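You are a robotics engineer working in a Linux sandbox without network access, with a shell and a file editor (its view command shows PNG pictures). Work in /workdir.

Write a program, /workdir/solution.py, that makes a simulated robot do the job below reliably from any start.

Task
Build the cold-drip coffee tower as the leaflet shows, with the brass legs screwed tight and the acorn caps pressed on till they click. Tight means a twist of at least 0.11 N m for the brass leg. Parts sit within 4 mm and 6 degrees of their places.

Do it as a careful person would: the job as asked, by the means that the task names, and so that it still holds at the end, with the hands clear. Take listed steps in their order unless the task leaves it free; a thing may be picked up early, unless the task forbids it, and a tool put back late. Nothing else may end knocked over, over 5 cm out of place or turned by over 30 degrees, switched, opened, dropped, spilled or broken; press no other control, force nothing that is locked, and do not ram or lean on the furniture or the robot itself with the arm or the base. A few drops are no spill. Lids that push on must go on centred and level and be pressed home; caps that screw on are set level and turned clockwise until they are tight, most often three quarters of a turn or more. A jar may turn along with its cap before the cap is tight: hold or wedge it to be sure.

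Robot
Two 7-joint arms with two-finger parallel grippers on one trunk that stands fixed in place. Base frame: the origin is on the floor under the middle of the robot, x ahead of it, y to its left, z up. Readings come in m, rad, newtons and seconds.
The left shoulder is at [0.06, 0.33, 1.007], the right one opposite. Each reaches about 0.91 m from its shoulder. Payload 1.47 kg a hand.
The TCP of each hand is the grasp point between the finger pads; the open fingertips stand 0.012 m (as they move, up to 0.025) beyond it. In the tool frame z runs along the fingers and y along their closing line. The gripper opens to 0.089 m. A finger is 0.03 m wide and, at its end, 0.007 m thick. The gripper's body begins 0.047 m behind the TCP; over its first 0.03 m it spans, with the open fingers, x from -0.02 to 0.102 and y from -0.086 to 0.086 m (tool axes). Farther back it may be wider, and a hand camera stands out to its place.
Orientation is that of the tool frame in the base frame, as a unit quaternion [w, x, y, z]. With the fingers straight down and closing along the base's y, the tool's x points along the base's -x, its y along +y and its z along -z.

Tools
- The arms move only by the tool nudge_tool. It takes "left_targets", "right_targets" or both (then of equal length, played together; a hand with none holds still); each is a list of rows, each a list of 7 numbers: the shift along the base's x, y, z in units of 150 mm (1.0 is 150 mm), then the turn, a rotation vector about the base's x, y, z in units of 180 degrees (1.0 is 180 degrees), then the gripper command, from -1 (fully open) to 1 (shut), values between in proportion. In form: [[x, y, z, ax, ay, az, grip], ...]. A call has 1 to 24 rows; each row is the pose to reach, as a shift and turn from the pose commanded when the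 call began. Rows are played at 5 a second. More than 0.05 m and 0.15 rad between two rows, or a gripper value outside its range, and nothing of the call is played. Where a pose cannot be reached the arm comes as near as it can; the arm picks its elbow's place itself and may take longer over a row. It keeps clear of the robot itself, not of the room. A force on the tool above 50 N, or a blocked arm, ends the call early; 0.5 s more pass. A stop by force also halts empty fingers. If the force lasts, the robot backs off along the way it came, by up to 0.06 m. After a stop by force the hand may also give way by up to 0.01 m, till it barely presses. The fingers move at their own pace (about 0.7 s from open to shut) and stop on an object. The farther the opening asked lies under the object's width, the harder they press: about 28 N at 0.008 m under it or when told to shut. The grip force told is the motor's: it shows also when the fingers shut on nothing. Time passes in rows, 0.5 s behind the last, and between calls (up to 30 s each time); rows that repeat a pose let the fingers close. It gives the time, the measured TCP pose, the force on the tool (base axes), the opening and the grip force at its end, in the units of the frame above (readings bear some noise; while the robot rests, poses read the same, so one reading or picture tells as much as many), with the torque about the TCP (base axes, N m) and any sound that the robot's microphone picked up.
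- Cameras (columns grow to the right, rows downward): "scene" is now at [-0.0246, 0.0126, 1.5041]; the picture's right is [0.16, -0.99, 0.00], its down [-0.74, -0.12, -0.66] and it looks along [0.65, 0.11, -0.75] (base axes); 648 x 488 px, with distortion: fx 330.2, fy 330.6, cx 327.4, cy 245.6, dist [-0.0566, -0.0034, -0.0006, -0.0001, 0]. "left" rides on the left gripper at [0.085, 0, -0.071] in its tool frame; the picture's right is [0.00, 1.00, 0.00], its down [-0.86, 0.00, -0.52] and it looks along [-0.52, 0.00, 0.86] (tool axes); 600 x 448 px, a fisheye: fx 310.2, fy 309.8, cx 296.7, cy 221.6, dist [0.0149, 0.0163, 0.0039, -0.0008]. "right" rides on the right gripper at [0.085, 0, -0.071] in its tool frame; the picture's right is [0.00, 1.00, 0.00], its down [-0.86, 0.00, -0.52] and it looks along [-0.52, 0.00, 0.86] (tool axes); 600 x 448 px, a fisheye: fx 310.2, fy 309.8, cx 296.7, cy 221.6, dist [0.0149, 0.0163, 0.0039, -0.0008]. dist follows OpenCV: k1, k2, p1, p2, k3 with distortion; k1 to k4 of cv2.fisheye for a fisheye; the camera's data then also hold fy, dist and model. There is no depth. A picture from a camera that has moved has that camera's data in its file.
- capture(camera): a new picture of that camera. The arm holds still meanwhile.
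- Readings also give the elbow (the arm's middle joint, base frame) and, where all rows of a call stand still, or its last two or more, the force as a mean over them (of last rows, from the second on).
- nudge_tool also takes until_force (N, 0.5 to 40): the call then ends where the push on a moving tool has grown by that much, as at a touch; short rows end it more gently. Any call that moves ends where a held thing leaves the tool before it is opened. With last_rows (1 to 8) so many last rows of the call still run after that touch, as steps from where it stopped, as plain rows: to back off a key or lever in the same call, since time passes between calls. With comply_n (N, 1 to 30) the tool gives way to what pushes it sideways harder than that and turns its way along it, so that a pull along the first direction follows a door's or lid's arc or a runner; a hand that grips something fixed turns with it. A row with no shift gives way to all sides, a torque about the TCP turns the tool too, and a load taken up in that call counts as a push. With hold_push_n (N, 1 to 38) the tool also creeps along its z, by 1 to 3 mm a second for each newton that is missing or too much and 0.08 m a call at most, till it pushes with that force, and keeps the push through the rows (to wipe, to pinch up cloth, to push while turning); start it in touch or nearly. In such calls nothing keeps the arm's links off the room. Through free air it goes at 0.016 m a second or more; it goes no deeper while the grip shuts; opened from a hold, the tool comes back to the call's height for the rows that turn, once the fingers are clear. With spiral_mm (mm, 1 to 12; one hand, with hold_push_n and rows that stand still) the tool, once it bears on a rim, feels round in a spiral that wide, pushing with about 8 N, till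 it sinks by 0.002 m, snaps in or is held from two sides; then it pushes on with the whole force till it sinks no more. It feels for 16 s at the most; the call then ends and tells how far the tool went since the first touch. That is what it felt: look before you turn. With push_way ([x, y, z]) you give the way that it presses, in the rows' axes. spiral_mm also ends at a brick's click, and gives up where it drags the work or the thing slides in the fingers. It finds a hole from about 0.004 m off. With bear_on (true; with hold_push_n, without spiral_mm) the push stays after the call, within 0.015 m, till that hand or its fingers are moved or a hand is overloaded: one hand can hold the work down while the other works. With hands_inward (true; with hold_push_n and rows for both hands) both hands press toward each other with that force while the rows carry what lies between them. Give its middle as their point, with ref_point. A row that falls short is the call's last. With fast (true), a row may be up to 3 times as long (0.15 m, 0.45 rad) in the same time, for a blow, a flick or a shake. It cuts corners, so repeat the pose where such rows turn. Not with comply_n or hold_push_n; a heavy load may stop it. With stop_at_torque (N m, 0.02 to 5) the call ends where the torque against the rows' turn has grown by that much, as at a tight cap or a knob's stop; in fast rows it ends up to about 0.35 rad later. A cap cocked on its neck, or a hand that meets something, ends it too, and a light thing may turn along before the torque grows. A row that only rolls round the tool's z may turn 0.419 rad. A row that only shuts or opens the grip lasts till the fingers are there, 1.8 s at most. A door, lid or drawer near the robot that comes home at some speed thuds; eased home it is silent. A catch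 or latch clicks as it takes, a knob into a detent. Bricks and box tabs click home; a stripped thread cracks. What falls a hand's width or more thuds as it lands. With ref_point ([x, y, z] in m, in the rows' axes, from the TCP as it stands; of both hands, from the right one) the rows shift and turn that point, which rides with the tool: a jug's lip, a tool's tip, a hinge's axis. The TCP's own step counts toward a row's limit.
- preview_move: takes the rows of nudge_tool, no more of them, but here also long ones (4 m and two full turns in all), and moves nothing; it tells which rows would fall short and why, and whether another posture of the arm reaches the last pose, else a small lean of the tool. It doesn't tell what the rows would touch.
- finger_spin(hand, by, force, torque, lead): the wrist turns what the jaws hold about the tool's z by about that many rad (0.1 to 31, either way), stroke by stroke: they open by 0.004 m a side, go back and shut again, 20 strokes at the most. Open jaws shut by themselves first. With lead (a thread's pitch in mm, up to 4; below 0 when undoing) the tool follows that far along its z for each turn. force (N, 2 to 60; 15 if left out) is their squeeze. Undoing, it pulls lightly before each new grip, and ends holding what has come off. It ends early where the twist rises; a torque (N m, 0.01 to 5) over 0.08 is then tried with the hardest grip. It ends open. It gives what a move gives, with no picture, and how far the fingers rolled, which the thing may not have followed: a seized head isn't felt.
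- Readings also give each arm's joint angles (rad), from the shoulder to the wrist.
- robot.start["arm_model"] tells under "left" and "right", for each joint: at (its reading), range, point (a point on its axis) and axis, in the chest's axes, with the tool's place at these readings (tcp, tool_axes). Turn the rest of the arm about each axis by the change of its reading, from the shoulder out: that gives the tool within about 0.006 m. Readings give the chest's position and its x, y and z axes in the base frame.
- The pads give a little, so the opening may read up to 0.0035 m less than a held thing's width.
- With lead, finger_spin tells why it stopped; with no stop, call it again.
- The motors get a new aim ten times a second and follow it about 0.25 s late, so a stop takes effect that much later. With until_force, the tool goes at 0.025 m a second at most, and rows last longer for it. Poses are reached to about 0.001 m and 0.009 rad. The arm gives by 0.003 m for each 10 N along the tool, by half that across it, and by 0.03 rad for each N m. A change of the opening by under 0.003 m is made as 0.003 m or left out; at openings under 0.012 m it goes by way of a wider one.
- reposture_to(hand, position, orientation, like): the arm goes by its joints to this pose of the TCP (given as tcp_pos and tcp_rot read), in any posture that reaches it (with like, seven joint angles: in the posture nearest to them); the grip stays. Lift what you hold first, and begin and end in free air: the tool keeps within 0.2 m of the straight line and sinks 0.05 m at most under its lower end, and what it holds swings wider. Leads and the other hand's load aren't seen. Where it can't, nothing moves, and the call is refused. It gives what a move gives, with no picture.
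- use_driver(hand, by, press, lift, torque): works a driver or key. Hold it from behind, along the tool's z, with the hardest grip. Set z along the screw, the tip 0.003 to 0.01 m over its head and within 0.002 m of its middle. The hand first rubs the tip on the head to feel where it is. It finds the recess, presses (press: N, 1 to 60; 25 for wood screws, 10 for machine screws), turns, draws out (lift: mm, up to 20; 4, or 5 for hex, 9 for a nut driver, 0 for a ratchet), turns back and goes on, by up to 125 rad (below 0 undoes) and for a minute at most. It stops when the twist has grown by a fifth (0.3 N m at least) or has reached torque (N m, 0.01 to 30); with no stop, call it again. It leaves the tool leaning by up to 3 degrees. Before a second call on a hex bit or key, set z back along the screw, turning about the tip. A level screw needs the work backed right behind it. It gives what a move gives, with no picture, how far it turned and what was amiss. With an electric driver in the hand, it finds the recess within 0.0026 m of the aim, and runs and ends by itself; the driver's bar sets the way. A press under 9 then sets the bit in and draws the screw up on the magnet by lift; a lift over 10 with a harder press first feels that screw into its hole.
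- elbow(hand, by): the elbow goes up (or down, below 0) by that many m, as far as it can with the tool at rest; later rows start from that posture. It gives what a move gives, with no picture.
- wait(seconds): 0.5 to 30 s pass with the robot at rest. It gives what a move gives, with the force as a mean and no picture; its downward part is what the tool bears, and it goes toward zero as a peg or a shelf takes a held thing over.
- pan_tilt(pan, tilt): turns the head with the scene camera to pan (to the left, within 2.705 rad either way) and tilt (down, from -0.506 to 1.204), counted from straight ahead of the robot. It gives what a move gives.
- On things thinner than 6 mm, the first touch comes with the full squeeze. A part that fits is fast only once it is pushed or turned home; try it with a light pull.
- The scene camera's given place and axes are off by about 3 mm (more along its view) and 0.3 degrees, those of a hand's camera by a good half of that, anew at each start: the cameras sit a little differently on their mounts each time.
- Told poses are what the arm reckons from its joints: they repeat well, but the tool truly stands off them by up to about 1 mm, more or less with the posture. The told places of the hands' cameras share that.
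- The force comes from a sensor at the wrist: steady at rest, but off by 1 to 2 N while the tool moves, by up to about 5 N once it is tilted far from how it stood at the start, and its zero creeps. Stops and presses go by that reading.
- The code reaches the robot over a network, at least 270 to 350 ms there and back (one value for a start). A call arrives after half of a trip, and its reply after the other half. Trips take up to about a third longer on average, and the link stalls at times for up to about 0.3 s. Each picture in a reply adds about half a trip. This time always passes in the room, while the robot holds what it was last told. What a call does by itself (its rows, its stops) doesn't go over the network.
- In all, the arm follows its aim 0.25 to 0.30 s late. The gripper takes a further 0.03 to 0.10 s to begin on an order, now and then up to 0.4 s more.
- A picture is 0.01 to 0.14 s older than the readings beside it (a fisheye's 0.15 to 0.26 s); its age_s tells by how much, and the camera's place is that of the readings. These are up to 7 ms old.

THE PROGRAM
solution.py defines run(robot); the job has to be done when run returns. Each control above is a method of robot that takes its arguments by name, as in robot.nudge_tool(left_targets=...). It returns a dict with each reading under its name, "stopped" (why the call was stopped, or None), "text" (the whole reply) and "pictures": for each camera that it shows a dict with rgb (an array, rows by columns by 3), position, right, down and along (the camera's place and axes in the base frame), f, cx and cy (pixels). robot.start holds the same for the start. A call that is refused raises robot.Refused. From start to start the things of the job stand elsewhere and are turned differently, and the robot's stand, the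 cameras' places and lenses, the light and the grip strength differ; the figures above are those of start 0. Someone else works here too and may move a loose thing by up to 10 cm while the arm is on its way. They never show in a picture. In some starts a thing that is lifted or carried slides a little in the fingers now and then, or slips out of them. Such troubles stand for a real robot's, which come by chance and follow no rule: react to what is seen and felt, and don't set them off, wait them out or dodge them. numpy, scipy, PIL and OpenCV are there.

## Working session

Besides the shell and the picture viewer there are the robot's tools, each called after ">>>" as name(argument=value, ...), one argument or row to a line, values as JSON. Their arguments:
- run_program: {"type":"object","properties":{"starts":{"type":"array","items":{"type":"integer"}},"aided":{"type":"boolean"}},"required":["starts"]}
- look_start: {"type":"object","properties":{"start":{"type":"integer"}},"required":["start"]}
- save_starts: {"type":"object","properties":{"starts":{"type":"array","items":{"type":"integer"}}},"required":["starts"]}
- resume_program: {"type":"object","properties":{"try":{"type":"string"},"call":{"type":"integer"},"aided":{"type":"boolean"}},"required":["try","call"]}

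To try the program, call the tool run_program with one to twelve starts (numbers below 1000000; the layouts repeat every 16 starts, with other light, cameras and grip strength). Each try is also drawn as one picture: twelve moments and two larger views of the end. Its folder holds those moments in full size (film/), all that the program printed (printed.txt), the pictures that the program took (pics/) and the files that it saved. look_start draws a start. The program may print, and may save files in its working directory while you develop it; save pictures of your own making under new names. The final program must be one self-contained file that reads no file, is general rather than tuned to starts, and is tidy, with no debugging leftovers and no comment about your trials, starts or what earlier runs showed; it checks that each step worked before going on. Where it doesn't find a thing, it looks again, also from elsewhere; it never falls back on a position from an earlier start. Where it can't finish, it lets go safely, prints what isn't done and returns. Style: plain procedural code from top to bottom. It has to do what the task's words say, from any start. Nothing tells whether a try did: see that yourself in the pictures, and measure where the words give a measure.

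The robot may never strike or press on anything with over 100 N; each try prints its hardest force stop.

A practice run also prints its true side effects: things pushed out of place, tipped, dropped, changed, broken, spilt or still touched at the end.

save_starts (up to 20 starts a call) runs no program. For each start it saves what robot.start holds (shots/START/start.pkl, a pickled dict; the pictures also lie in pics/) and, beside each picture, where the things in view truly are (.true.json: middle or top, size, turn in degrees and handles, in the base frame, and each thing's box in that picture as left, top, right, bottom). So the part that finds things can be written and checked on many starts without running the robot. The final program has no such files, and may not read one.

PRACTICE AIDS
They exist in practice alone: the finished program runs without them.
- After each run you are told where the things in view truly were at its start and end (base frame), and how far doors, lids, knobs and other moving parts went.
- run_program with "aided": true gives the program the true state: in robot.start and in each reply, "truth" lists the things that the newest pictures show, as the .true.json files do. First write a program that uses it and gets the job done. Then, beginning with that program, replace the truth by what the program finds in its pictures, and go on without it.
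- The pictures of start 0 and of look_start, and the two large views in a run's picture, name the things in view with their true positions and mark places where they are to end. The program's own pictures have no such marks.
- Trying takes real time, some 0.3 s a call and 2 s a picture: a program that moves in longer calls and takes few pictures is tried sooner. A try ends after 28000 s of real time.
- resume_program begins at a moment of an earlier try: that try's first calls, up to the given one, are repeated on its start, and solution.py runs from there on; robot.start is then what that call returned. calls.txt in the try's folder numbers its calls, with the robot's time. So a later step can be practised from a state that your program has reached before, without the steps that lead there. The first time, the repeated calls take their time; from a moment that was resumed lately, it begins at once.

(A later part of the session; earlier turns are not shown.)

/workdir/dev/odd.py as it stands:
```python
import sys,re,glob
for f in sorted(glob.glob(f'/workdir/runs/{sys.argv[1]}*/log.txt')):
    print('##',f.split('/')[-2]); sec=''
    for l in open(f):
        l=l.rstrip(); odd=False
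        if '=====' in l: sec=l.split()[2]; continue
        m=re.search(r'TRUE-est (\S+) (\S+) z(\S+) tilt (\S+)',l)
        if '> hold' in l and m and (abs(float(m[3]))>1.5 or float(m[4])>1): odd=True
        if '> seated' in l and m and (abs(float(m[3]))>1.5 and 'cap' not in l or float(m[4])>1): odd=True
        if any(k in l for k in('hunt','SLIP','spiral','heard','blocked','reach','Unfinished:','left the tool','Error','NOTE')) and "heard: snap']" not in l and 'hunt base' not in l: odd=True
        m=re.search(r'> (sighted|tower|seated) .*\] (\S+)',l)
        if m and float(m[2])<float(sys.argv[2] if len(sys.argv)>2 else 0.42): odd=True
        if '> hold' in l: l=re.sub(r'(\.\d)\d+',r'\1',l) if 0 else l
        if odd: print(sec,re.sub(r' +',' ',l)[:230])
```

```bash
cd /workdir; python3 dev/odd.py 020 | cut -c1-200 | head -70; sed -n '/== leg1/,$p' runs/020_start17/log.txt | grep -v capture | cut -c1-220 | head -34
```

```text
## 020_start17
leg1  > hold brass leg [ 0.8 0.9 -0.2 0. -1.7] 0.2864 [ 0.5 1. -5. 0. -13.2] 0.3643 TRUE-est -0.4 -1.8 z-18.4 tilt 1
leg1  > hold brass leg [-0. 0.5 -0. 0. 0.3] -0.0008647 [ -0.3 1.1 -10.1 0. -16. ] 0.182 TRUE-est 10.7 4.1 z-18.0 tilt 19
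leg1  > NOTE pushed [ 0.6 -0.7 13.5]
leg1  163 666.6 l 588.5 89.6 903.4 F[0.0, 1.1, 5.9] Tz0.04 gap17.9 J6,7 [0.5, 0.2] {'hold_push_n': 8, 'spiral_mm': 4} ['the left tool went since the first touch: [-0.0022, -0.0016, -0.002]']
leg1  > after spiral [-2.6 -1.6 11.5]
leg1  > NOTE not home
leg1  > hold brass leg [ 0.1 -0.4 -0.1 0. 0. ] 0.1495 [-0.4 -0.4 -9.4 0. 13.8] 0.2279 TRUE-est 9.2 2.0 z-15.6 tilt 18
leg1  > NOTE pushed [ 0.6 -0.5 11.8]
leg1  173 697.6 l 590.3 88.1 901.6 F[0.3, 2.4, 5.6] Tz0.08 gap17.7 J6,7 [0.5, 0.2] {'hold_push_n': 8, 'spiral_mm': 4} ['the left tool went since the first touch: [-0.0004, -0.0029, -0.0022]']
leg1  > after spiral [-0.9 -3.8 9.5]
leg1  > NOTE not home
leg1  > hold brass leg [ 0.2 -0.7 -0.1 0. -0.4] 0.09356 [ 0.3 -0.7 -4.9 0. -7.6] 0.3594 TRUE-est 8.2 0.8 z-13.9 tilt 16
leg1  > NOTE pushed [ 0.6 -0.6 10. ]
leg1  184 729.7 l 590.3 89.1 899.7 F[0.5, 2.3, 5.3] Tz0.07 gap17.7 J6,7 [0.5, 0.1] {'hold_push_n': 8, 'spiral_mm': 4} ['the left tool went since the first touch: [-0.0002, -0.0029, -0.0022]']
leg1  > after spiral [-0.8 -4.6 7.8]
leg1  > NOTE not home
leg1 <run_path>.Unfinished: the brass leg does not go onto its seat
## 020_start20
set_filter  > hold stem filter [-0.3 -0.1 -0.3 0. 1.9] 0.4861 [-0.6 -0.1 -1.6 0. 2.2] 0.4932 TRUE-est -0.9 1.2 z0.5 tilt 2
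ost1  > NOTE pushed [0.7 0.8 0.9]
## 020_start24
## 020_start29
set_cup  > sighted grounds cup [-1.9 -5. 0. 0. ] 0.1333 TRUE-est -61.5 22.4 z0.0 tilt 0
set_cup  > hunt grounds cup [(array([ 0.5779, -0.163 , 0.761 , 0. ]), 0.699950148681633), (array([ 0.5759, -0.1631, 0.755 , 0. ]), 0.6497760569743182)]
set_cup  > hunt grounds cup [(array([ 0.5776, -0.163 , 0.761 , 0. ]), 0.7637731838942606), (array([ 0.5764, -0.1638, 0.755 , 0. ]), 0.6653995268208284)]
set_filter  > NOTE slid
ost4  > sighted black post [-0.3 -0.9 0. 0. ] 0.3428 TRUE-est -0.8 2.1 z0.0 tilt 0
ost4  > hunt black post [(array([0.7662, 0.0092, 0.761 , 0. ]), 0.5926300666838337), (array([0.7657, 0.0084, 0.755 , 0. ]), 0.5932216574806662)]
ost4  > hunt black post [(array([0.7658, 0.009 , 0.761 , 0. ]), 0.6710440841188632), (array([0.7657, 0.0084, 0.755 , 0. ]), 0.5802320570312917)]
ost4  > sighted black post [ 0.2 -0.1 0. 0. ] 0.4153 TRUE-est -1.0 1.1 z0.0 tilt 0
ost4  > hunt black post [(array([0.766 , 0.0092, 0.761 , 0. ]), 0.7196919706633972), (array([0.7656, 0.0086, 0.755 , 0. ]), 0.7176363285646167), (array([0.6945, 0.0276, 0.755 , 0. ]), 0.50310993804110
ost4  > hunt black post [(array([0.7659, 0.0091, 0.761 , 0. ]), 0.7312342057223744), (array([0.7658, 0.0087, 0.755 , 0. ]), 0.6121545809946495)]
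ost4  > sighted black post [ 0. -0.8 0. 0. ] 0.3331 TRUE-est -1.0 2.0 z0.0 tilt 0
ost4  > hunt black post [(array([0.7658, 0.0093, 0.761 , 0. ]), 0.6645410546710845), (array([0.7653, 0.0087, 0.755 , 0. ]), 0.6622014280375298)]
ost4  > hunt black post [(array([0.7657, 0.0091, 0.761 , 0. ]), 0.7057847353746033), (array([0.7656, 0.0088, 0.755 , 0. ]), 0.5984459439543225)]
ost4  > sighted black post [-0. -0.9 0. 0. ] 0.3172 TRUE-est -1.0 1.9 z0.0 tilt 0
ost4  > hunt black post [(array([0.7658, 0.0091, 0.761 , 0. ]), 0.7272141039348292), (array([0.7652, 0.0084, 0.755 , 0. ]), 0.732565646754937)]
ost4  > hunt black post [(array([0.7656, 0.0089, 0.761 , 0. ]), 0.739058616663456), (array([0.7654, 0.0085, 0.755 , 0. ]), 0.624279463212195)]
ost4  > sighted black post [-0. -0.3 0. 0. ] 0.3306 TRUE-est -1.0 1.9 z0.0 tilt 0
ost4  > hunt black post [(array([0.7661, 0.0094, 0.761 , 0. ]), 0.71284091296544), (array([0.7656, 0.0088, 0.755 , 0. ]), 0.7238772121740381)]
ost4  > hunt black post [(array([0.7659, 0.0092, 0.761 , 0. ]), 0.7398125273700781), (array([0.7657, 0.0089, 0.755 , 0. ]), 0.6252391110608022)]
ost4  > sighted black post [ 0.3 -1.3 0. 0. ] 0.3206 TRUE-est -1.5 2.1 z0.0 tilt 0
ost4  > hunt black post [(array([0.7658, 0.0094, 0.761 , 0. ]), 0.7230224171771682), (array([0.7654, 0.0088, 0.755 , 0. ]), 0.7155393917406784)]
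ost4  > hunt black post [(array([0.7657, 0.0092, 0.761 , 0. ]), 0.7281814102006746), (array([0.7655, 0.0089, 0.755 , 0. ]), 0.6261783908732038)]
ost4 <run_path>.Unfinished: the black post could not be fitted
     > ===== leg1 call 144
     > plan brass leg 0.35 take [ 0.831   0.2789  0.8696 -0.0662  0.35  ] put [ 0.5917  0.0923  0.8916 -0.4204  0.35  ] turns 0 0
 145  618.6 l 571.9 20.9 921.8 F[0.1, -0.2, -0.1] Tz0.01 gap39.5 J6,7 [0.9, -0.9]   
 146  621.7 l 571.2 54.2 885.9 F[0.2, 0.0, 0.6] Tz0.01 gap39.5 J6,7 [0.4, 0.2]   
     > tower base [-0.6 -0.   0.  -3.3] 0.6756 TRUE-est 0.3 -1.6 z0.0 tilt 0 yaw -0.0
 148  626.4 l 830.5 278.9 951.7 F[-0.1, 0.2, 0.6] Tz0.0 gap39.5 J6,7 [1.0, 0.0]   
     > sighted brass leg [0.6 0.1 0.  0. ] 0.7321 TRUE-est 0.4 -1.0 z0.0 tilt 0
 150  628.4 l 831.3 278.9 951.7 F[0.1, 0.0, 0.2] Tz0.01 gap39.5 J6,7 [1.0, 0.0]   
 151  632.6 l 831.5 279.4 869.4 F[-0.1, 0.1, 0.4] Tz0.01 gap39.5 J6,7 [0.8, 0.0] {'until_force': 3}  
 152  633.8 l 831.6 279.3 869.8 F[0.1, 0.1, 0.5] Tz0.01 gap39.5 J6,7 [0.8, 0.0]   
     > sighted brass leg [-0.1  0.1  0.   0. ] 0.7515 TRUE-est 0.6 -1.1 z0.0 tilt 0
 154  635.8 l 831.6 279.3 869.8 F[0.0, 0.0, 0.3] Tz0.01 gap39.5 J6,7 [0.8, 0.0]   
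 155  636.8 l 831.6 279.3 869.8 F[0.2, -0.2, 0.2] Tz0.01 gap17.7 J6,7 [0.8, 0.0]   
 156  639.3 l 831.8 279.0 909.4 F[0.2, -0.1, -0.8] Tz0.02 gap17.2 J6,7 [0.9, 0.0]   
     > hold brass leg [ 0.8  0.9 -0.2  0.  -1.7] 0.2864 [  0.5   1.   -5.    0.  -13.2] 0.3643 TRUE-est -0.4 -1.8 z-18.4 tilt 1
 158  643.7 l 590.4 91.6 910.0 F[0.0, 0.1, -0.9] Tz0.01 gap17.9 J6,7 [0.5, 0.1]   
     > hold brass leg [-0.   0.5 -0.   0.   0.3] -0.0008647 [ -0.3   1.1 -10.1   0.  -16. ] 0.182 TRUE-est 10.7 4.1 z-18.0 tilt 19
 160  645.6 l 590.5 91.6 910.0 F[0.1, 0.0, -0.9] Tz0.02 gap17.9 J6,7 [0.5, 0.1]   
 161  647.2 l 589.8 91.2 905.2 F[0.0, -0.1, 0.6] Tz0.02 gap17.9 J6,7 [0.5, 0.1] {'until_force': 4} row 3 (left hand): TOUCH 
     > over seat [-0.4 -0.2 13.2]
 162  649.1 l 590.8 90.7 905.5 F[-0.1, 0.1, 0.8] Tz0.04 gap17.9 J6,7 [0.5, 0.1] {'until_force': 9} row 5 (left hand): TOUCH 
     > NOTE pushed [ 0.6 -0.7 13.5]
 163  666.6 l 588.5 89.6 903.4 F[0.0, 1.1, 5.9] Tz0.04 gap17.9 J6,7 [0.5, 0.2] {'hold_push_n': 8, 'spiral_mm': 4}  ['the left tool went since the first touch: [-0.0022, -0.0016, -0.002]']
 164  668.1 l 587.6 89.8 903.5 F[0.2, 0.6, 1.0] Tz0.04 gap17.9 J6,7 [0.5, 0.2] {'until_force': 4} row 3 (left hand): TOUCH 
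     > after spiral [-2.6 -1.6 11.5]
     > NOTE not home
 165  669.9 l 586.6 89.5 926.5 F[0.2, -0.4, -0.6] Tz0.03 gap17.9 J6,7 [0.6, 0.1]   
 166  672.0 l 569.5 53.8 909.6 F[-0.3, -0.1, -0.8] Tz0.02 gap17.9 J6,7 [0.5, 0.2]   
     > tower base [ 0.2  0.1  0.  -0.6] 0.6552 TRUE-est 0.1 -1.7 z0.0 tilt 0 yaw 0.0
 168  674.6 l 589.7 91.4 909.7 F[-0.2, -0.3, -0.9] Tz0.02 gap17.9 J6,7 [0.5, 0.0]   
     > hold brass leg [ 0.1 -0.4 -0.1  0.   0. ] 0.1495 [-0.4 -0.4 -9.4  0.  13.8] 0.2279 TRUE-est 9.2 2.0 z-15.6 tilt 18
 170  676.5 l 589.7 91.3 909.7 F[-0.2, -0.3, -0.7] Tz0.02 gap17.9 J6,7 [0.5, 0.0]   
 171  678.3 l 590.3 91.6 903.5 F[0.0, 0.0, 0.0] Tz0.02 gap17.9 J6,7 [0.5, 0.1] {'until_force': 4} row 3 (left hand): TOUCH 
     > over seat [-0.2 -0.4 11.4]
```

```bash
cd /workdir && ls && wc -l src/*.py dev/*.py && cat src/a_cam.py src/b1_vis.py
```

```text
dev
pics
runs
shots
solution.py
src
start0
v
   66 src/a_cam.py
  172 src/b1_vis.py
  127 src/b2_parts.py
  178 src/c_arm.py
  115 src/d_plan.py
  289 src/e_handle.py
  227 src/f_steps.py
    8 dev/build.py
   70 dev/geo.py
   32 dev/held.py
   13 dev/m1.py
   15 dev/m2.py
    9 dev/m3.py
   17 dev/m4.py
  187 dev/mech.py
   60 dev/mot.py
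   14 dev/odd.py
   59 dev/proxy.py
   64 dev/vt.py
 1722 total
"""Builds the cold-drip coffee tower of the leaflet with both arms.

Lengths are in metres and angles in radians, in the robot's base frame. The
place of a part is [x, y, z of its foot, yaw].
"""
import cv2
import numpy as np
from scipy.spatial.transform import Rotation

UP = np.array([0.0, 0.0, 1.0])


# ---------------------------------------------------------------- geometry

def wrap(angle, period=2 * np.pi):
    return (angle + period / 2) % period - period / 2


def direction(angle):
    return np.array([np.cos(angle), np.sin(angle)])


def turned(xy, angle):
    c, s = np.cos(angle), np.sin(angle)
    return np.array([c * xy[0] - s * xy[1], s * xy[0] + c * xy[1]])


def apart(a, b):
    """Distance in the horizontal plane."""
    return float(np.hypot(a[0] - b[0], a[1] - b[1]))


def project(view, points):
    """Pixels at which a view shows points of the base frame."""
    q = (points - view['position']) @ view['axes'].T
    k = view['dist']
    if view['model'] == 'fisheye':
        r = np.hypot(q[..., 0], q[..., 1]) + 1e-9
        t = np.arctan2(r, q[..., 2])
        t2 = np.minimum(t * t, 2.5)
        s = t * (1 + t2 * (k[0] + t2 * (k[1] + t2 * (k[2] + t2 * k[3])))) / r
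        x, y = q[..., 0] * s, q[..., 1] * s
    else:
        depth = np.maximum(q[..., 2], 1e-3)
        a, b = q[..., 0] / depth, q[..., 1] / depth
        r2 = np.minimum(a * a + b * b, 3.0)
        s = 1 + r2 * (k[0] + r2 * (k[1] + r2 * k[4]))
        x = a * s + 2 * k[2] * a * b + k[3] * (r2 + 2 * a * a)
        y = b * s + k[2] * (r2 + 2 * b * b) + 2 * k[3] * a * b
    return np.stack([view['f'] * x + view['cx'], view['fy'] * y + view['cy']], -1)


def sample(image, pixels):
    """Bilinear values of an image at an array of pixels; zero outside it."""
    flat = pixels.reshape(-1, 2).astype(np.float32)
    grid = np.pad(flat, ((0, -len(flat) % 1024), (0, 0))).reshape(-1, 1024, 2)
    values = cv2.remap(image, grid, None, cv2.INTER_LINEAR)
    values = values.reshape(-1, *image.shape[2:])[:len(flat)]
    return values.reshape(*pixels.shape[:-1], *image.shape[2:])


def remounted(view, error):
    """The view with its camera shifted and turned, in its own axes, from where it was told to be."""
    position, axes = view['told']
    return {**view, 'position': position + error[:3] @ axes,
            'axes': Rotation.from_rotvec(error[3:]).as_matrix().T @ axes}

# ------------------------------------------------------------- edge models
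# A model is an array of short edge pieces, each a pair of points
# (x, y, z, u, v, w): x, y, z in the part's own axes, and an offset from there
# that faces the camera: u level towards it, v level across, w up in the picture.

def pieces(points):
    points = np.asarray(points, float)
    return np.stack([points[:-1], points[1:]], 1)


def rim(radius, z, at=(0, 0), arc=(-180, 180), count=None):
    """A level circle; the arc is counted in degrees from the side nearest the camera."""
    count = count or int(np.clip(radius * 1300, 12, 48) * (arc[1] - arc[0]) / 360)
    return pieces([[*at, z, radius * np.cos(a), radius * np.sin(a), 0]
                   for a in np.radians(np.linspace(*arc, count + 1))])


def flanks(radius, low, high, at=(0, 0)):
    """Both outlines of an upright cylinder."""
    heights = np.linspace(low, high, max(3, int((high - low) / 0.006) + 1))
    return np.vstack([pieces([[*at, z, 0, v, 0] for z in heights]) for v in (-radius, radius)])


def dome(radius, z):
    """The upper outline of a ball."""
    return pieces([[0, 0, z, 0, radius * np.cos(a), radius * np.sin(a)]
                   for a in np.linspace(0, np.pi, 13)])


def oblong(half_x, half_y, z, count=14):
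    corners = np.array([[1, 1], [-1, 1], [-1, -1], [1, -1], [1, 1]]) * [half_x, half_y]
    return np.vstack([pieces([[*(a + (b - a) * t), z, 0, 0, 0] for t in np.linspace(0.03, 0.97, count + 1)])
                      for a, b in zip(corners[:-1], corners[1:])])


def placed(model, at, z):
    return model + [at[0], at[1], z, 0, 0, 0]


def outline(view, model, places):
    """Middles and unit normals, in the picture, of a model's pieces at each of the places."""
    places = np.atleast_2d(places)[:, :, None, None]
    x, y, z, u, v, w = np.moveaxis(model, -1, 0)
    c, s = np.cos(places[:, 3]), np.sin(places[:, 3])
    px, py, pz = places[:, 0] + c * x - s * y, places[:, 1] + s * x + c * y, places[:, 2] + z
    dx, dy, dz = view['position'][0] - px, view['position'][1] - py, view['position'][2] - pz
    level = np.hypot(dx, dy) + 1e-9
    dx, dy, far = dx / level, dy / level, np.hypot(level, dz)
    u = u - w * dz / far
    points = np.stack([px + u * dx - v * dy, py + u * dy + v * dx, pz + w * level / far], -1)
    pixels = project(view, points)
    along = pixels[:, :, 1] - pixels[:, :, 0]
    along /= np.linalg.norm(along, axis=-1, keepdims=True) + 1e-9
    return pixels.mean(2), np.stack([-along[..., 1], along[..., 0]], -1)


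# ------------------------------------------------------------------ seeing

FAINT = 0.3


def prepare(picture, clear=None):
    """A picture with its colour gradients and a field of edge directions."""
    image = np.sqrt(picture['rgb'].astype(np.float32) + 8)
    image = cv2.GaussianBlur(image * (11 / np.percentile(image, 70)), (0, 0), 0.7)
    gx = cv2.Sobel(image, cv2.CV_32F, 1, 0, scale=1 / 8)
    gy = cv2.Sobel(image, cv2.CV_32F, 0, 1, scale=1 / 8)
    xx, yy, xy = (gx * gx).sum(2), (gy * gy).sum(2), (gx * gy).sum(2)
    if clear is None:
        clear = np.ones(xx.shape, np.float32)
    field = np.dstack([xx - yy, 2 * xy]) * (clear / (xx + yy + FAINT ** 2))[..., None]
    axes = np.array([picture['right'], picture['down'], picture['along']])
    return {**picture, 'axes': axes, 'told': (np.array(picture['position']), axes),
            'gx': gx, 'gy': gy, 'field': field, 'clear': clear}


def match(views, model, places, blur=0.0):
    """How well the edges of the views agree with a model at each place, up to 1."""
    places = np.atleast_2d(places)
    total, seen = np.zeros(len(places)), np.zeros(len(places))
    for view in views:
        field = cv2.GaussianBlur(view['field'], (0, 0), blur) if blur else view['field']
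        image = np.dstack([field, view['clear']])
        for i in range(0, len(places), 2000):
            middle, n = outline(view, model, places[i:i + 2000])
            f = sample(image, middle)
            total[i:i + 2000] += (f[..., 0] * (n[..., 0] ** 2 - n[..., 1] ** 2)
                                  + f[..., 1] * 2 * n[..., 0] * n[..., 1]).sum(1)
            seen[i:i + 2000] += f[..., 2].sum(1)
    return total / np.maximum(seen, 0.55 * len(model) * len(views) ** 0.5)


def nearest_edges(view, model, place, reach):
    """For each piece, the edge pixel that lies across from it, its normal and a weight."""
    middle, normal = (a[0] for a in outline(view, model, place))
    steps = np.arange(-reach, reach + 0.01, 0.25)
    pixels = middle[:, None] + steps[None, :, None] * normal[:, None]
    gx, gy = sample(view['gx'], pixels), sample(view['gy'], pixels)
    nx, ny = normal[:, 0, None, None], normal[:, 1, None, None]
    across = np.linalg.norm(gx * nx + gy * ny, axis=-1)
    along = np.linalg.norm(gy * nx - gx * ny, axis=-1)
    smooth = cv2.GaussianBlur(across, (9, 1), 1.6, borderType=cv2.BORDER_REPLICATE)
    inner = smooth[:, 1:-1]
    peak = (inner > smooth[:, :-2]) & (inner >= smooth[:, 2:]) & (across > 1.5 * along)[:, 1:-1]
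    merit = peak * np.sqrt(inner) * np.exp(-0.7 * (steps[1:-1] / reach) ** 2)
    rows, best = np.arange(len(model)), merit.argmax(1) + 1
    before, top, after = (smooth[rows, best + k] for k in (-1, 0, 1))
    offset = steps[best] + 0.125 * np.clip((after - before) / (2 * top - before - after + 1e-9), -1, 1)
    weight = (merit.max(1) > 0) * top ** 2 / (top ** 2 + FAINT ** 2) * (sample(view['clear'], middle) > 0.99)
    return middle + offset[:, None] * normal, normal, weight


def fit_edges(scene, start, spread, reaches=(4, 2.5, 1.5)):
    """Fits parameters to edges. scene(parameters) lists (view, model, place); spread is their prior."""
    start, spread = np.array(start, float), np.array(spread, float)
    free = np.eye(len(start))[spread > 0] * spread
    steps = np.zeros(len(free))

    def middles(trial):
        return np.vstack([outline(*item)[0][0] for item in scene(start + trial @ free)])

    for reach in reaches:
        edges = [nearest_edges(*item, reach) for item in scene(start + steps @ free)]
        points, normals, weights = (np.concatenate(column) for column in zip(*edges))
        here = middles(steps)
        gaps = ((points - here) * normals).sum(1)
        slopes = np.stack([((middles(steps + 0.01 * unit) - here) * normals).sum(1) * 100
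                           for unit in np.eye(len(free))], 1)
        change, trust = np.zeros(len(free)), weights
        for _ in range(8):
            change = np.linalg.solve((slopes.T * trust) @ slopes + 0.25 * np.eye(len(free)),
                                     (slopes.T * trust) @ gaps - 0.25 * steps)
            trust = weights / (1 + ((gaps - slopes @ change) / (0.3 * reach)) ** 2)
        steps = steps + change
    return start + steps @ free


def refine(views, model, place, spread=(0.005, 0.005, 0, 0), **options):
    """The place near the given one that fits best, and its match."""
    place = fit_edges(lambda p: [(view, model, p) for view in views], place, spread, **options)
    return place, float(match(views, model, place)[0])


def grid_around(place, radius, step):
    line = np.arange(-int(radius / step), int(radius / step) + 1) * step
    x, y = np.meshgrid(line, line)
    inside = x * x + y * y <= radius * radius * 1.01
    return np.asarray(place, float) + np.stack([x[inside], y[inside], 0 * x[inside], 0 * x[inside]], 1)


def search(views, model, around, radius, count=1, spacing=0.012):
    """The best places of a model within a radius, as (place, match), best first."""
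    distance = min(np.linalg.norm(view['position'] - around[:3] - model[..., 2].mean() * UP) for view in views)
    step = np.clip(distance / 110, 0.001, 0.004)
    places = grid_around(around, radius, step)
    scores = match(views, model, places, blur=1.3)
    found = []
    for _ in range(count + 3):
        best = places[scores.argmax()]
        scores[np.hypot(*(places - best)[:, :2].T) < spacing] = -1
        near = grid_around(best, 1.5 * step, step / 3)
        found.append(refine(views, model, near[match(views, model, near).argmax()], reaches=(2, 1.5)))
        if scores.max() < 0:
            break
    found.sort(key=lambda item: -item[1])
    kept = []
    for place, score in found:
        if all(apart(place, other) > spacing for other, _ in kept):
            kept.append((place, score))
    return kept[:count]
```

```bash
cd /workdir && cat src/b2_parts.py src/c_arm.py
```

```text
# ------------------------------------------------------------------- parts

TABLE = 0.755
TRAY = 0.761
CORNERS = np.array([[1, 1], [-1, 1], [-1, -1], [1, -1]]) * [0.058, 0.048]
NEAR_SIDE, FAR_SIDE = (-85, 85), (95, 265)


def at_corners(model, z=0.0):
    return np.vstack([placed(model, corner, z) for corner in CORNERS])


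def pin(low, high):
    return np.vstack([rim(0.0037, high - 0.001, arc=FAR_SIDE, count=8), flanks(0.0039, low + 0.003, high - 0.002)])


def rod(bare, shoulder, top):
    return np.vstack([flanks(0.0088, bare, shoulder), rim(0.009, shoulder, arc=(-140, 140), count=16),
                      pin(shoulder, top)])


def held_rod(bare, shoulder, top):
    return np.vstack([rim(0.0088, 0, arc=(-70, 70), count=10), flanks(0.0088, 0.002, bare)[::3],
                      rim(0.009, shoulder, arc=(-140, 140), count=20), pin(shoulder, top),
                      rim(0.003, top, arc=NEAR_SIDE, count=8)])


def shelf(hole, corner):
    return np.vstack([oblong(0.075, 0.065, 0.012), rim(hole, 0.012), at_corners(corner)])


def pin_top(height):
    return np.vstack([pin(0.012, height), rim(0.003, height)])


# level: where the foot stands at first; seat: where it stands in the tower; depth: how far it goes in;
# slack: how far off that height a touch still counts as home; tip: height of the fingertips over the foot
# in the grip; width and opening: of the jaws, shut and open; held, fitted: models for these states.
RING = np.vstack([rim(0.0417, 0.0285), rim(0.039, 0.0285)])
BORE = rim(0.0047, 0.012)
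BASE = dict(name='base', level=TABLE, half=(0.085, 0.075), height=0.031, core=RING,
            model=np.vstack([oblong(0.0841, 0.0741, 0.024, count=24), RING, at_corners(rim(0.002, 0.031))]))
LEG = dict(name='brass leg', level=TRAY, radius=0.009, height=0.142, seat=0.783, depth=0.003, slack=0.0023,
           tip=0.080, width=0.018, opening=0.040, model=rod(0.04, 0.110, 0.142), held=held_rod(0.07, 0.110, 0.142))
CARAFE = dict(name='carafe', level=TRAY, radius=0.036, height=0.080, seat=0.779, depth=0.005, slack=0.012,
              tip=0.063, width=0.052, opening=0.074,
              model=np.vstack([rim(0.0267, 0.08), rim(0.023, 0.08), rim(0.0268, 0.0645, arc=(-70, 70)),
                               rim(0.036, 0.049, arc=NEAR_SIDE), rim(0.036, 0, arc=(-70, 70))]))
WIDE = dict(name='wide-hole shelf', level=0.779, half=(0.075, 0.065), height=0.012, seat=0.889, depth=0.032,
            slack=0.008, tip=0.001, width=0.039, opening=0.054, core=rim(0.026, 0.012),
            model=shelf(0.026, BORE), fitted=shelf(0.026, pin_top(0.032)))
CUP = dict(name='grounds cup', level=TRAY, radius=0.032, height=0.068, seat=0.879, depth=0.022, slack=0.012,
           tip=0.042, width=0.050, opening=0.072,
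           model=np.vstack([rim(0.0254, 0.068), rim(0.0222, 0.068), rim(0.032, 0.022, arc=(-110, 110)),
                            rim(0.025, 0.026, arc=NEAR_SIDE)]))
FILTER = dict(name='stem filter', level=TRAY, radius=0.018, height=0.082, seat=0.883, depth=0.065, slack=0.015,
              tip=0.069, width=0.0135, opening=0.036,
              model=np.vstack([rim(0.018, 0.005), rim(0.0066, 0.081, arc=FAR_SIDE, count=10),
                               rim(0.0066, 0.069, arc=NEAR_SIDE, count=10), flanks(0.0066, 0.07, 0.08)]))
POST = dict(name='black post', level=TRAY, radius=0.009, height=0.116, seat=0.901, depth=0.020, slack=0.010,
            tip=0.055, width=0.018, opening=0.040, model=rod(0.035, 0.095, 0.116), held=held_rod(0.045, 0.095, 0.116))
NARROW = dict(name='narrow-hole shelf', level=0.779, half=(0.075, 0.065), height=0.012, seat=0.996, depth=0.021,
              slack=0.008, tip=0.001, width=0.0473, opening=0.061, core=rim(0.0177, 0.012),
              model=shelf(0.0177, BORE), fitted=shelf(0.0177, pin_top(0.021)))
CAP = dict(name='acorn cap', level=TRAY, radius=0.009, height=0.021, seat=1.0095, depth=0.0075, slack=0.004,
           tip=0.0025, width=0.017, opening=0.034,
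           model=np.vstack([dome(0.0085, 0.012), flanks(0.0086, 0.001, 0.012),
                            rim(0.0086, 0, arc=NEAR_SIDE, count=10)]))
TANK = dict(name='drip tank', level=TRAY, radius=0.036, height=0.100, seat=0.984, depth=0.024, slack=0.012,
            tip=0.072, width=0.072, opening=0.089,
            model=np.vstack([rim(0.0364, 0.1), rim(0.0334, 0.1), rim(0.036, 0.0216), rim(0.0167, 0.0234)]))
LID = dict(name='lid', level=TRAY, radius=0.037, height=0.033, seat=1.076, depth=0.008, slack=0.012,
           tip=0.016, width=0.017, opening=0.040,
           model=np.vstack([rim(0.0372, 0.014, arc=FAR_SIDE), rim(0.0372, 0.011, arc=NEAR_SIDE), rim(0.0063, 0.033)]))
GOOD_MATCH = 0.42
FAIR_MATCH = 0.3


def find(views, part, around, radius, count=1):
    """Up to count places of a part within a radius, as (place, match), best first."""
    if 'core' not in part:
        return search(views, part['model'], around, radius, count)
    found = []
    for place, _ in search(views, part['core'], around, radius, count + 2):
        places = place + np.outer(np.arange(0, np.pi, 0.012) - place[3], [0, 0, 0, 1])
        best = places[match(views, part['model'], places, blur=1.0).argmax()]
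        found.append(refine(views, part['model'], best, spread=(0.005, 0.005, 0, 0.03)))
    return sorted(found, key=lambda item: -item[1])[:count]


def find_trays(view):
    """The corners of the two teal trays, the left one first."""
    step = 0.004
    x, y = np.meshgrid(np.arange(0.25, 1.05, step), np.arange(-0.8, 0.8, step))
    colour = sample(view['rgb'].astype(np.float32), project(view, np.dstack([x, y, 0 * x + TRAY])))
    red, green, blue = np.moveaxis(colour + 4, -1, 0)
    teal = ((green > 1.12 * red) & (blue > 1.05 * red)).astype(np.uint8)
    teal = cv2.morphologyEx(teal, cv2.MORPH_CLOSE, np.ones((3, 3)))
    contours = cv2.findContours(teal, cv2.RETR_EXTERNAL, cv2.CHAIN_APPROX_SIMPLE)[0]
    boxes = sorted((cv2.minAreaRect(c) for c in contours), key=lambda box: -box[1][0] * box[1][1])[:2]
    trays = [cv2.boxPoints(box) * step + [x.min(), y.min()] for box in boxes if min(box[1]) * step > 0.15]
    return sorted(trays, key=lambda corners: -corners[:, 1].mean())


def fit_mount(views, things, mount, reaches):
    """The camera's mounting error that makes its views agree about the (part, place) things."""
    seen = [[i for i, view in enumerate(views) if in_view(view, part, place)] for part, place in things]

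    def scene(values):
        moved = [remounted(view, values[:6]) for view in views]
        return [(moved[i], part['model'], place + [dx, dy, 0, turn])
                for (part, place), indices, (dx, dy, turn) in zip(things, seen, values[6:].reshape(-1, 3))
                for i in indices]

    spread = [0.002, 0.002, 0.003, 0.0013, 0.0013, 0.0013] + [0.005, 0.005, 0.03] * len(things)
    return fit_edges(scene, [*mount, *np.zeros(3 * len(things))], spread, reaches)[:6]


def in_view(view, part, place):
    middles = outline(view, part['model'], place)[0]
    return apart(view['position'], place) < 0.27 and sample(view['clear'], middles).mean() > 0.5


def track(views, part, place, radius=0.008, height=0.0):
    """A part's place near where it is expected, and its match; height is the doubt about its z."""
    place = search(views, part['model'], place, radius, spacing=radius)[0][0]
    return refine(views, part['model'], place, (0.003, 0.003, height, 0.03 * ('half' in part)), reaches=(3, 2, 1.5))
# ------------------------------------------------------------------ moving

FULL_OPENING = 0.089


class Unfinished(Exception):
    """A step of the job that cannot be completed."""


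class Slipped(Exception):
    """The held part has left the fingers."""


def aim(heading, tilt=0.0):
    """Fingers down and the camera towards the heading; the tilt swings the fingertips that way."""
    return Rotation.from_euler('xyz', [np.pi, -tilt, heading])


def bearing(arm, point):
    return float(np.arctan2(point[1] - arm['shoulder'][1], point[0] - arm['shoulder'][0]))


def fingertip(gap):
    """How far the fingertips stand beyond the TCP."""
    return np.sqrt(0.055 ** 2 - (gap / 2 - 0.009) ** 2) - 0.030


def tip_depth(gap, tilt):
    """How far the lowest corner of the fingers hangs below the TCP."""
    return fingertip(gap) * np.cos(tilt) + 0.015 * abs(np.sin(tilt))


def hand_boxes(gap):
    """Fingers, knuckles, links, body and camera as (low corner, high corner) in tool axes."""
    tip, y = fingertip(gap), gap / 2
    half = [([-0.015, y, tip - 0.04], [0.015, y + 0.011, tip]),
            ([-0.018, y + 0.003, tip - 0.075], [0.018, y + 0.026, tip - 0.036]),
            ([-0.018, min(y + 0.006, 0.022), -0.09], [0.018, max(0.06, y + 0.04), tip - 0.068])]
    other = [([a[0], -b[1], a[2]], [b[0], -a[1], b[2]]) for a, b in half]
    return half + other + [([-0.021, -0.05, -0.08], [0.037, 0.05, -0.047]),
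                           ([-0.038, -0.062, -0.16], [0.038, 0.062, -0.077]),
                           ([0.06, -0.024, -0.1], [0.103, 0.024, -0.05])]


def box_points(low, high, spacing):
    lines = [np.linspace(a, b, 2 + int((b - a) / spacing)) for a, b in zip(low, high)]
    return np.stack(np.meshgrid(*lines), -1).reshape(-1, 3)


def in_reach(arm, pose):
    axis = aim(*pose[3:]).apply(UP)
    to_shoulder = arm['shoulder'] - (pose[:3] - 0.247 * axis)
    along = to_shoulder @ axis
    return np.hypot(along, np.linalg.norm(to_shoulder - along * axis) - 0.076) < 0.630


def leaning(arm, pose):
    """The pose with just enough tilt to be in reach."""
    for tilt in np.arange(pose[4], 1.0, 0.02):
        if in_reach(arm, np.append(pose[:4], tilt)):
            return np.append(pose[:4], tilt)
    raise Unfinished(f"the {arm['name']} arm cannot reach {np.round(pose[:3], 2)}")


def new_arm(robot, name):
    side = 1 if name == 'left' else -1
    arm = {'robot': robot, 'name': name, 'side': side, 'shoulder': np.array([0.06, 0.33 * side, 1.007]),
           'mount': np.zeros(6), 'opening': FULL_OPENING, 'held': None, 'load': np.zeros((0, 3)),
           'heard': ''}
    note(arm, robot.start)
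    accept_pose(arm)
    return arm


def note(arm, reply):
    name = arm['name']
    arm.update(position=np.array(reply[name + '_tcp_pos']),
               rotation=Rotation.from_quat(np.roll(reply[name + '_tcp_rot'], -1)),
               force=np.array(reply[name + '_contact_force']), twist=reply[name + '_wrist_torque'][2],
               gap=reply[name + '_finger_gap'], wrist=reply[name + '_joint angles'][6],
               stopped=reply.get('stopped'), text=reply.get('text', ''))
    arm['heard'] += ''.join(line for line in arm['text'].splitlines() if line.startswith('heard'))


def accept_pose(arm):
    """Takes the measured pose as the commanded one. The heading counts the wrist's whole turn."""
    x, y, z = arm['rotation'].as_matrix().T
    rough = bearing(arm, arm['position']) + arm['side'] * arm['wrist']
    heading = rough + wrap(np.arctan2(y[0], -y[1]) - rough)
    arm.update(goal=arm['position'], goal_rotation=arm['rotation'], heading=heading,
               tilt=float(np.arctan2(x[2], -z[2])))


def play(arm, poses, **options):
    """One call of nudge_tool with a row for each pose; True if it ran to its end."""
    grip = float(np.clip(1 - 2 * arm['opening'] / FULL_OPENING, -1, 1))
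    rows = [[*((pose[:3] - arm['goal']) / 0.15).tolist(),
             *((aim(*pose[3:]) * arm['goal_rotation'].inv()).as_rotvec() / np.pi).tolist(), grip]
            for pose in poses]
    note(arm, arm['robot'].nudge_tool(**{arm['name'] + '_targets': rows}, **options))
    last = poses[-1]
    arm.update(goal=last[:3], goal_rotation=aim(*last[3:]), heading=last[3], tilt=last[4])
    complete = not arm['stopped'] and 'out of reach' not in arm['text']
    if not complete or 'hold_push_n' in options:
        accept_pose(arm)
    return complete


def pose_of(arm):
    return np.array([*arm['goal'], arm['heading'], arm['tilt']])


def follow(arm, poses, step=0.04, turn=0.14, rest=0, **options):
    """Moves in straight lines through (x, y, z, heading, tilt) poses; True if it got to the last."""
    rows, start = [], pose_of(arm)
    for end in poses:
        way = end - start
        count = int(np.ceil(max(np.linalg.norm(way[:3]) / step, np.linalg.norm(way[3:]) / turn, 1e-6)))
        rows += list(np.linspace(start, end, count + 1)[1:])
        start = end
    rows += [start] * rest
    return all(play(arm, batch, **options) for batch in np.array_split(rows, int(np.ceil(len(rows) / 21))))


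def shifted(arm, x=0.0, y=0.0, z=0.0, heading=0.0):
    return pose_of(arm) + [x, y, z, heading, 0]


def travel(arm, poses, rest=0, **options):
    """A move through free air, after which the readings correct the reckoned command."""
    if not follow(arm, poses, rest=rest, **options):
        if 'left the tool' in arm['text']:
            raise Slipped
        raise Unfinished(f"the {arm['name']} arm was stopped: {arm['stopped'] or 'out of reach'}")
    if rest:
        error = arm['position'] - arm['goal']
        lag = (arm['rotation'] * arm['goal_rotation'].inv()).as_rotvec()
        arm['goal'] = arm['goal'] + error * (1.0 if np.linalg.norm(error) > 0.0013 else 0.3)
        arm['goal_rotation'] = Rotation.from_rotvec(0.5 * lag) * arm['goal_rotation']


def settle(arm, pose):
    """Moves to a pose and trims it to within a millimetre."""
    travel(arm, [pose], step=0.02, rest=2)
    if np.linalg.norm(arm['position'] - pose[:3]) > 0.0009:
        travel(arm, [pose], rest=1)


def feel(arm, pose, force=4, step=0.002):
    """Moves gently towards a pose; True if something was touched on the way."""
    touched = not follow(arm, [pose], step=step, until_force=force)
    if touched and 'left the tool' in arm['text']:
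        raise Slipped
    return touched


def jaws(arm, opening):
    arm['opening'] = opening
    follow(arm, [pose_of(arm)])


def masked(view, points):
    """The view without what a convex body with these points hides."""
    hidden = np.zeros(view['clear'].shape, np.uint8)
    cv2.fillConvexPoly(hidden, cv2.convexHull(project(view, points).astype(np.int32)), 1)
    clear = view['clear'] * (1 - hidden)
    return {**view, 'clear': clear, 'field': view['field'] * clear[..., None]}


def look(arm):
    """A view from the hand's camera, without the hand itself and the lens's dark corners."""
    picture = arm['robot'].capture(camera=arm['name'])['pictures'][arm['name']]
    clear = np.zeros(picture['rgb'].shape[:2], np.float32)
    cv2.circle(clear, (int(picture['cx']), int(picture['cy'])), int(1.1 * picture['f']), 1, -1)
    view = remounted(prepare(picture, cv2.erode(clear, np.ones((7, 7)), borderValue=0)), arm['mount'])
    for low, high in hand_boxes(arm['gap'])[:-2]:
        view = masked(view, arm['position'] + arm['rotation'].apply(box_points(low, high, 0.02)))
    return view
```

```bash
cd /workdir && cat src/d_plan.py
```

```text
# ------------------------------------------------------------ keeping clear
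# A thing is {'part', 'place', 'built'}. A solid is a column on the table:
# (place, half sizes, rounding radius, z of its top).

def solid_of(thing):
    part, place = thing['part'], thing['place']
    return place, np.array(part.get('half', (0, 0))), part.get('radius', 0), place[2] + part['height']


def solids(world, but=None):
    return world['fixtures'] + [solid_of(thing) for thing in world['things'] if thing is not but]


def aside(points, solid):
    """How far points lie beside a solid."""
    place, half, radius, _ = solid
    local = np.abs(turned((points[:, :2] - place[:2]).T, -place[3]).T) - half
    return np.linalg.norm(np.maximum(local, 0), axis=1) + np.minimum(local.max(1), 0) - radius


def hull_points(part, place):
    if 'half' in part:
        flat = box_points([-part['half'][0], -part['half'][1], 0], [*part['half'], 0], 0.015)[:, :2]
    else:
        flat = part['radius'] * np.vstack([direction(np.arange(12) * np.pi / 6).T, [0, 0]])
    flat = place[:2] + turned(flat.T, place[3]).T
    return np.vstack([np.c_[flat, np.full(len(flat), place[2] + z)] for z in (0, part['height'])])


def hand_points(gap):
    return np.vstack([box_points(low, high, 0.014) for low, high in hand_boxes(gap)])


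def crowding(points, pose, columns):
    """How much the hand at a pose lacks of a comfortable distance from the solids."""
    points = pose[:3] + aim(*pose[3:]).apply(points)
    rooms = [np.maximum(aside(points, solid), points[:, 2] - solid[3]).min()
             for solid in columns if apart(solid[0], pose) < 0.35]
    return sum(max(0, 0.012 - room) + 10 * max(0, -room) for room in rooms)


def safe_height(points, pose, columns, margin=0.015):
    """The lowest z of the TCP at which the hand and its load pass over everything."""
    points = aim(*pose[3:]).apply(points) + [*pose[:2], 0]
    height = TRAY + margin - points[:, 2].min()
    for solid in columns:
        near = aside(points, solid) < margin
        if near.any():
            height = max(height, solid[3] + margin - points[near, 2].min())
    return height


def go(arm, world, end, rest=2):
    """Goes over everything in the way to a pose, or to the lowest safe height above it."""
    start, end = pose_of(arm), np.array(end, float)
    points = np.vstack([hand_points(arm['gap']), hand_points(max(arm['opening'], arm['gap'])), arm['load']])
    columns = solids(world, arm['held'])
    count = 2 + int(max(apart(start, end) / 0.03, np.linalg.norm(end[3:] - start[3:]) / 0.13))
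    poses = np.linspace(start, end, count)
    need = np.array([safe_height(points, pose, columns) for pose in poses])
    last = np.append(end[:2], [max(end[2], need[-1]), *end[3:]])
    need = np.max([need, np.r_[need[0], need[:-1]], np.r_[need[1:], need[-1]], poses[:, 2]], 0)
    poses[:, 2] = np.minimum(np.maximum.accumulate(need), np.maximum.accumulate(need[::-1])[::-1])
    travel(arm, [leaning(arm, pose) for pose in [*poses, last]], rest=rest)


def over(arm, xy, z, turn=0.0, tilt=0.0):
    return np.array([xy[0], xy[1], z, bearing(arm, xy) + turn, tilt])


def park(arm, world):
    arm['opening'] = FULL_OPENING if arm['held'] is None and arm['gap'] < 0.005 else arm['opening']
    go(arm, world, over(arm, [0.40, 0.42 * arm['side']], 1.1), rest=0)


def grips(arm, part, place, tilt):
    """Ways to hold a part that stands at a place, as (kind, pose); one kind is one hold on the part."""
    z = place[2] + part['tip'] + tip_depth(part['width'], tilt)
    if 'half' not in part:
        return [(0, over(arm, place, z, turn, tilt)) for turn in np.arange(-8, 9) * 0.2]
    ways = []
    for across in place[3] + np.array([0.5, -0.5]) * np.pi:
        xy = place[:2] - (part['half'][1] - part['width'] / 2) * direction(across)
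        for side in (1, -1):
            ways.append((side, over(arm, xy, z, wrap(across + side * np.pi / 2 - bearing(arm, xy)), tilt)))
    return [way for way in ways if tilt == 0 and abs(way[1][3] - bearing(arm, way[1])) < 2.5]


def plan_carry(arm, world, thing, seat):
    """The poses in which to take a thing and to set it on its seat, with the same tilt and hold."""
    part, columns = thing['part'], solids(world, thing)
    points = hand_points(part['opening'])

    def ranked(place, tilt, lift):
        ways = []
        for kind, pose in grips(arm, part, place, tilt):
            if in_reach(arm, pose) and in_reach(arm, pose + [0, 0, lift, 0, 0]):
                turn = abs(pose[3] - bearing(arm, pose))
                ways.append((kind, pose, turn * (0.15 + tilt) + 60 * crowding(points, pose, columns)))
        return ways

    plans = []
    for tilt in np.arange(0, 0.85, 0.05):
        if plans and tilt > min(plan[0] for plan in plans):
            break
        settings = ranked(seat, tilt, part['depth'] + 0.015)
        plans += [(tilt + cost + more, take, put) for kind, take, cost in ranked(thing['place'], tilt, 0.04)
                  for same, put, more in settings if kind == same]
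    if not plans:
        raise Unfinished(f"the {part['name']} or its seat is out of reach")
    cost, take, put = min(plans, key=lambda plan: plan[0])
    dbg('plan', part['name'], cost, 'take', take, 'put', put, 'turns', take[3] - bearing(arm, take), put[3] - bearing(arm, put))
    if cost > 5:
        raise Unfinished(f"there is no room for the hand at the {part['name']}")
    return take, put
```

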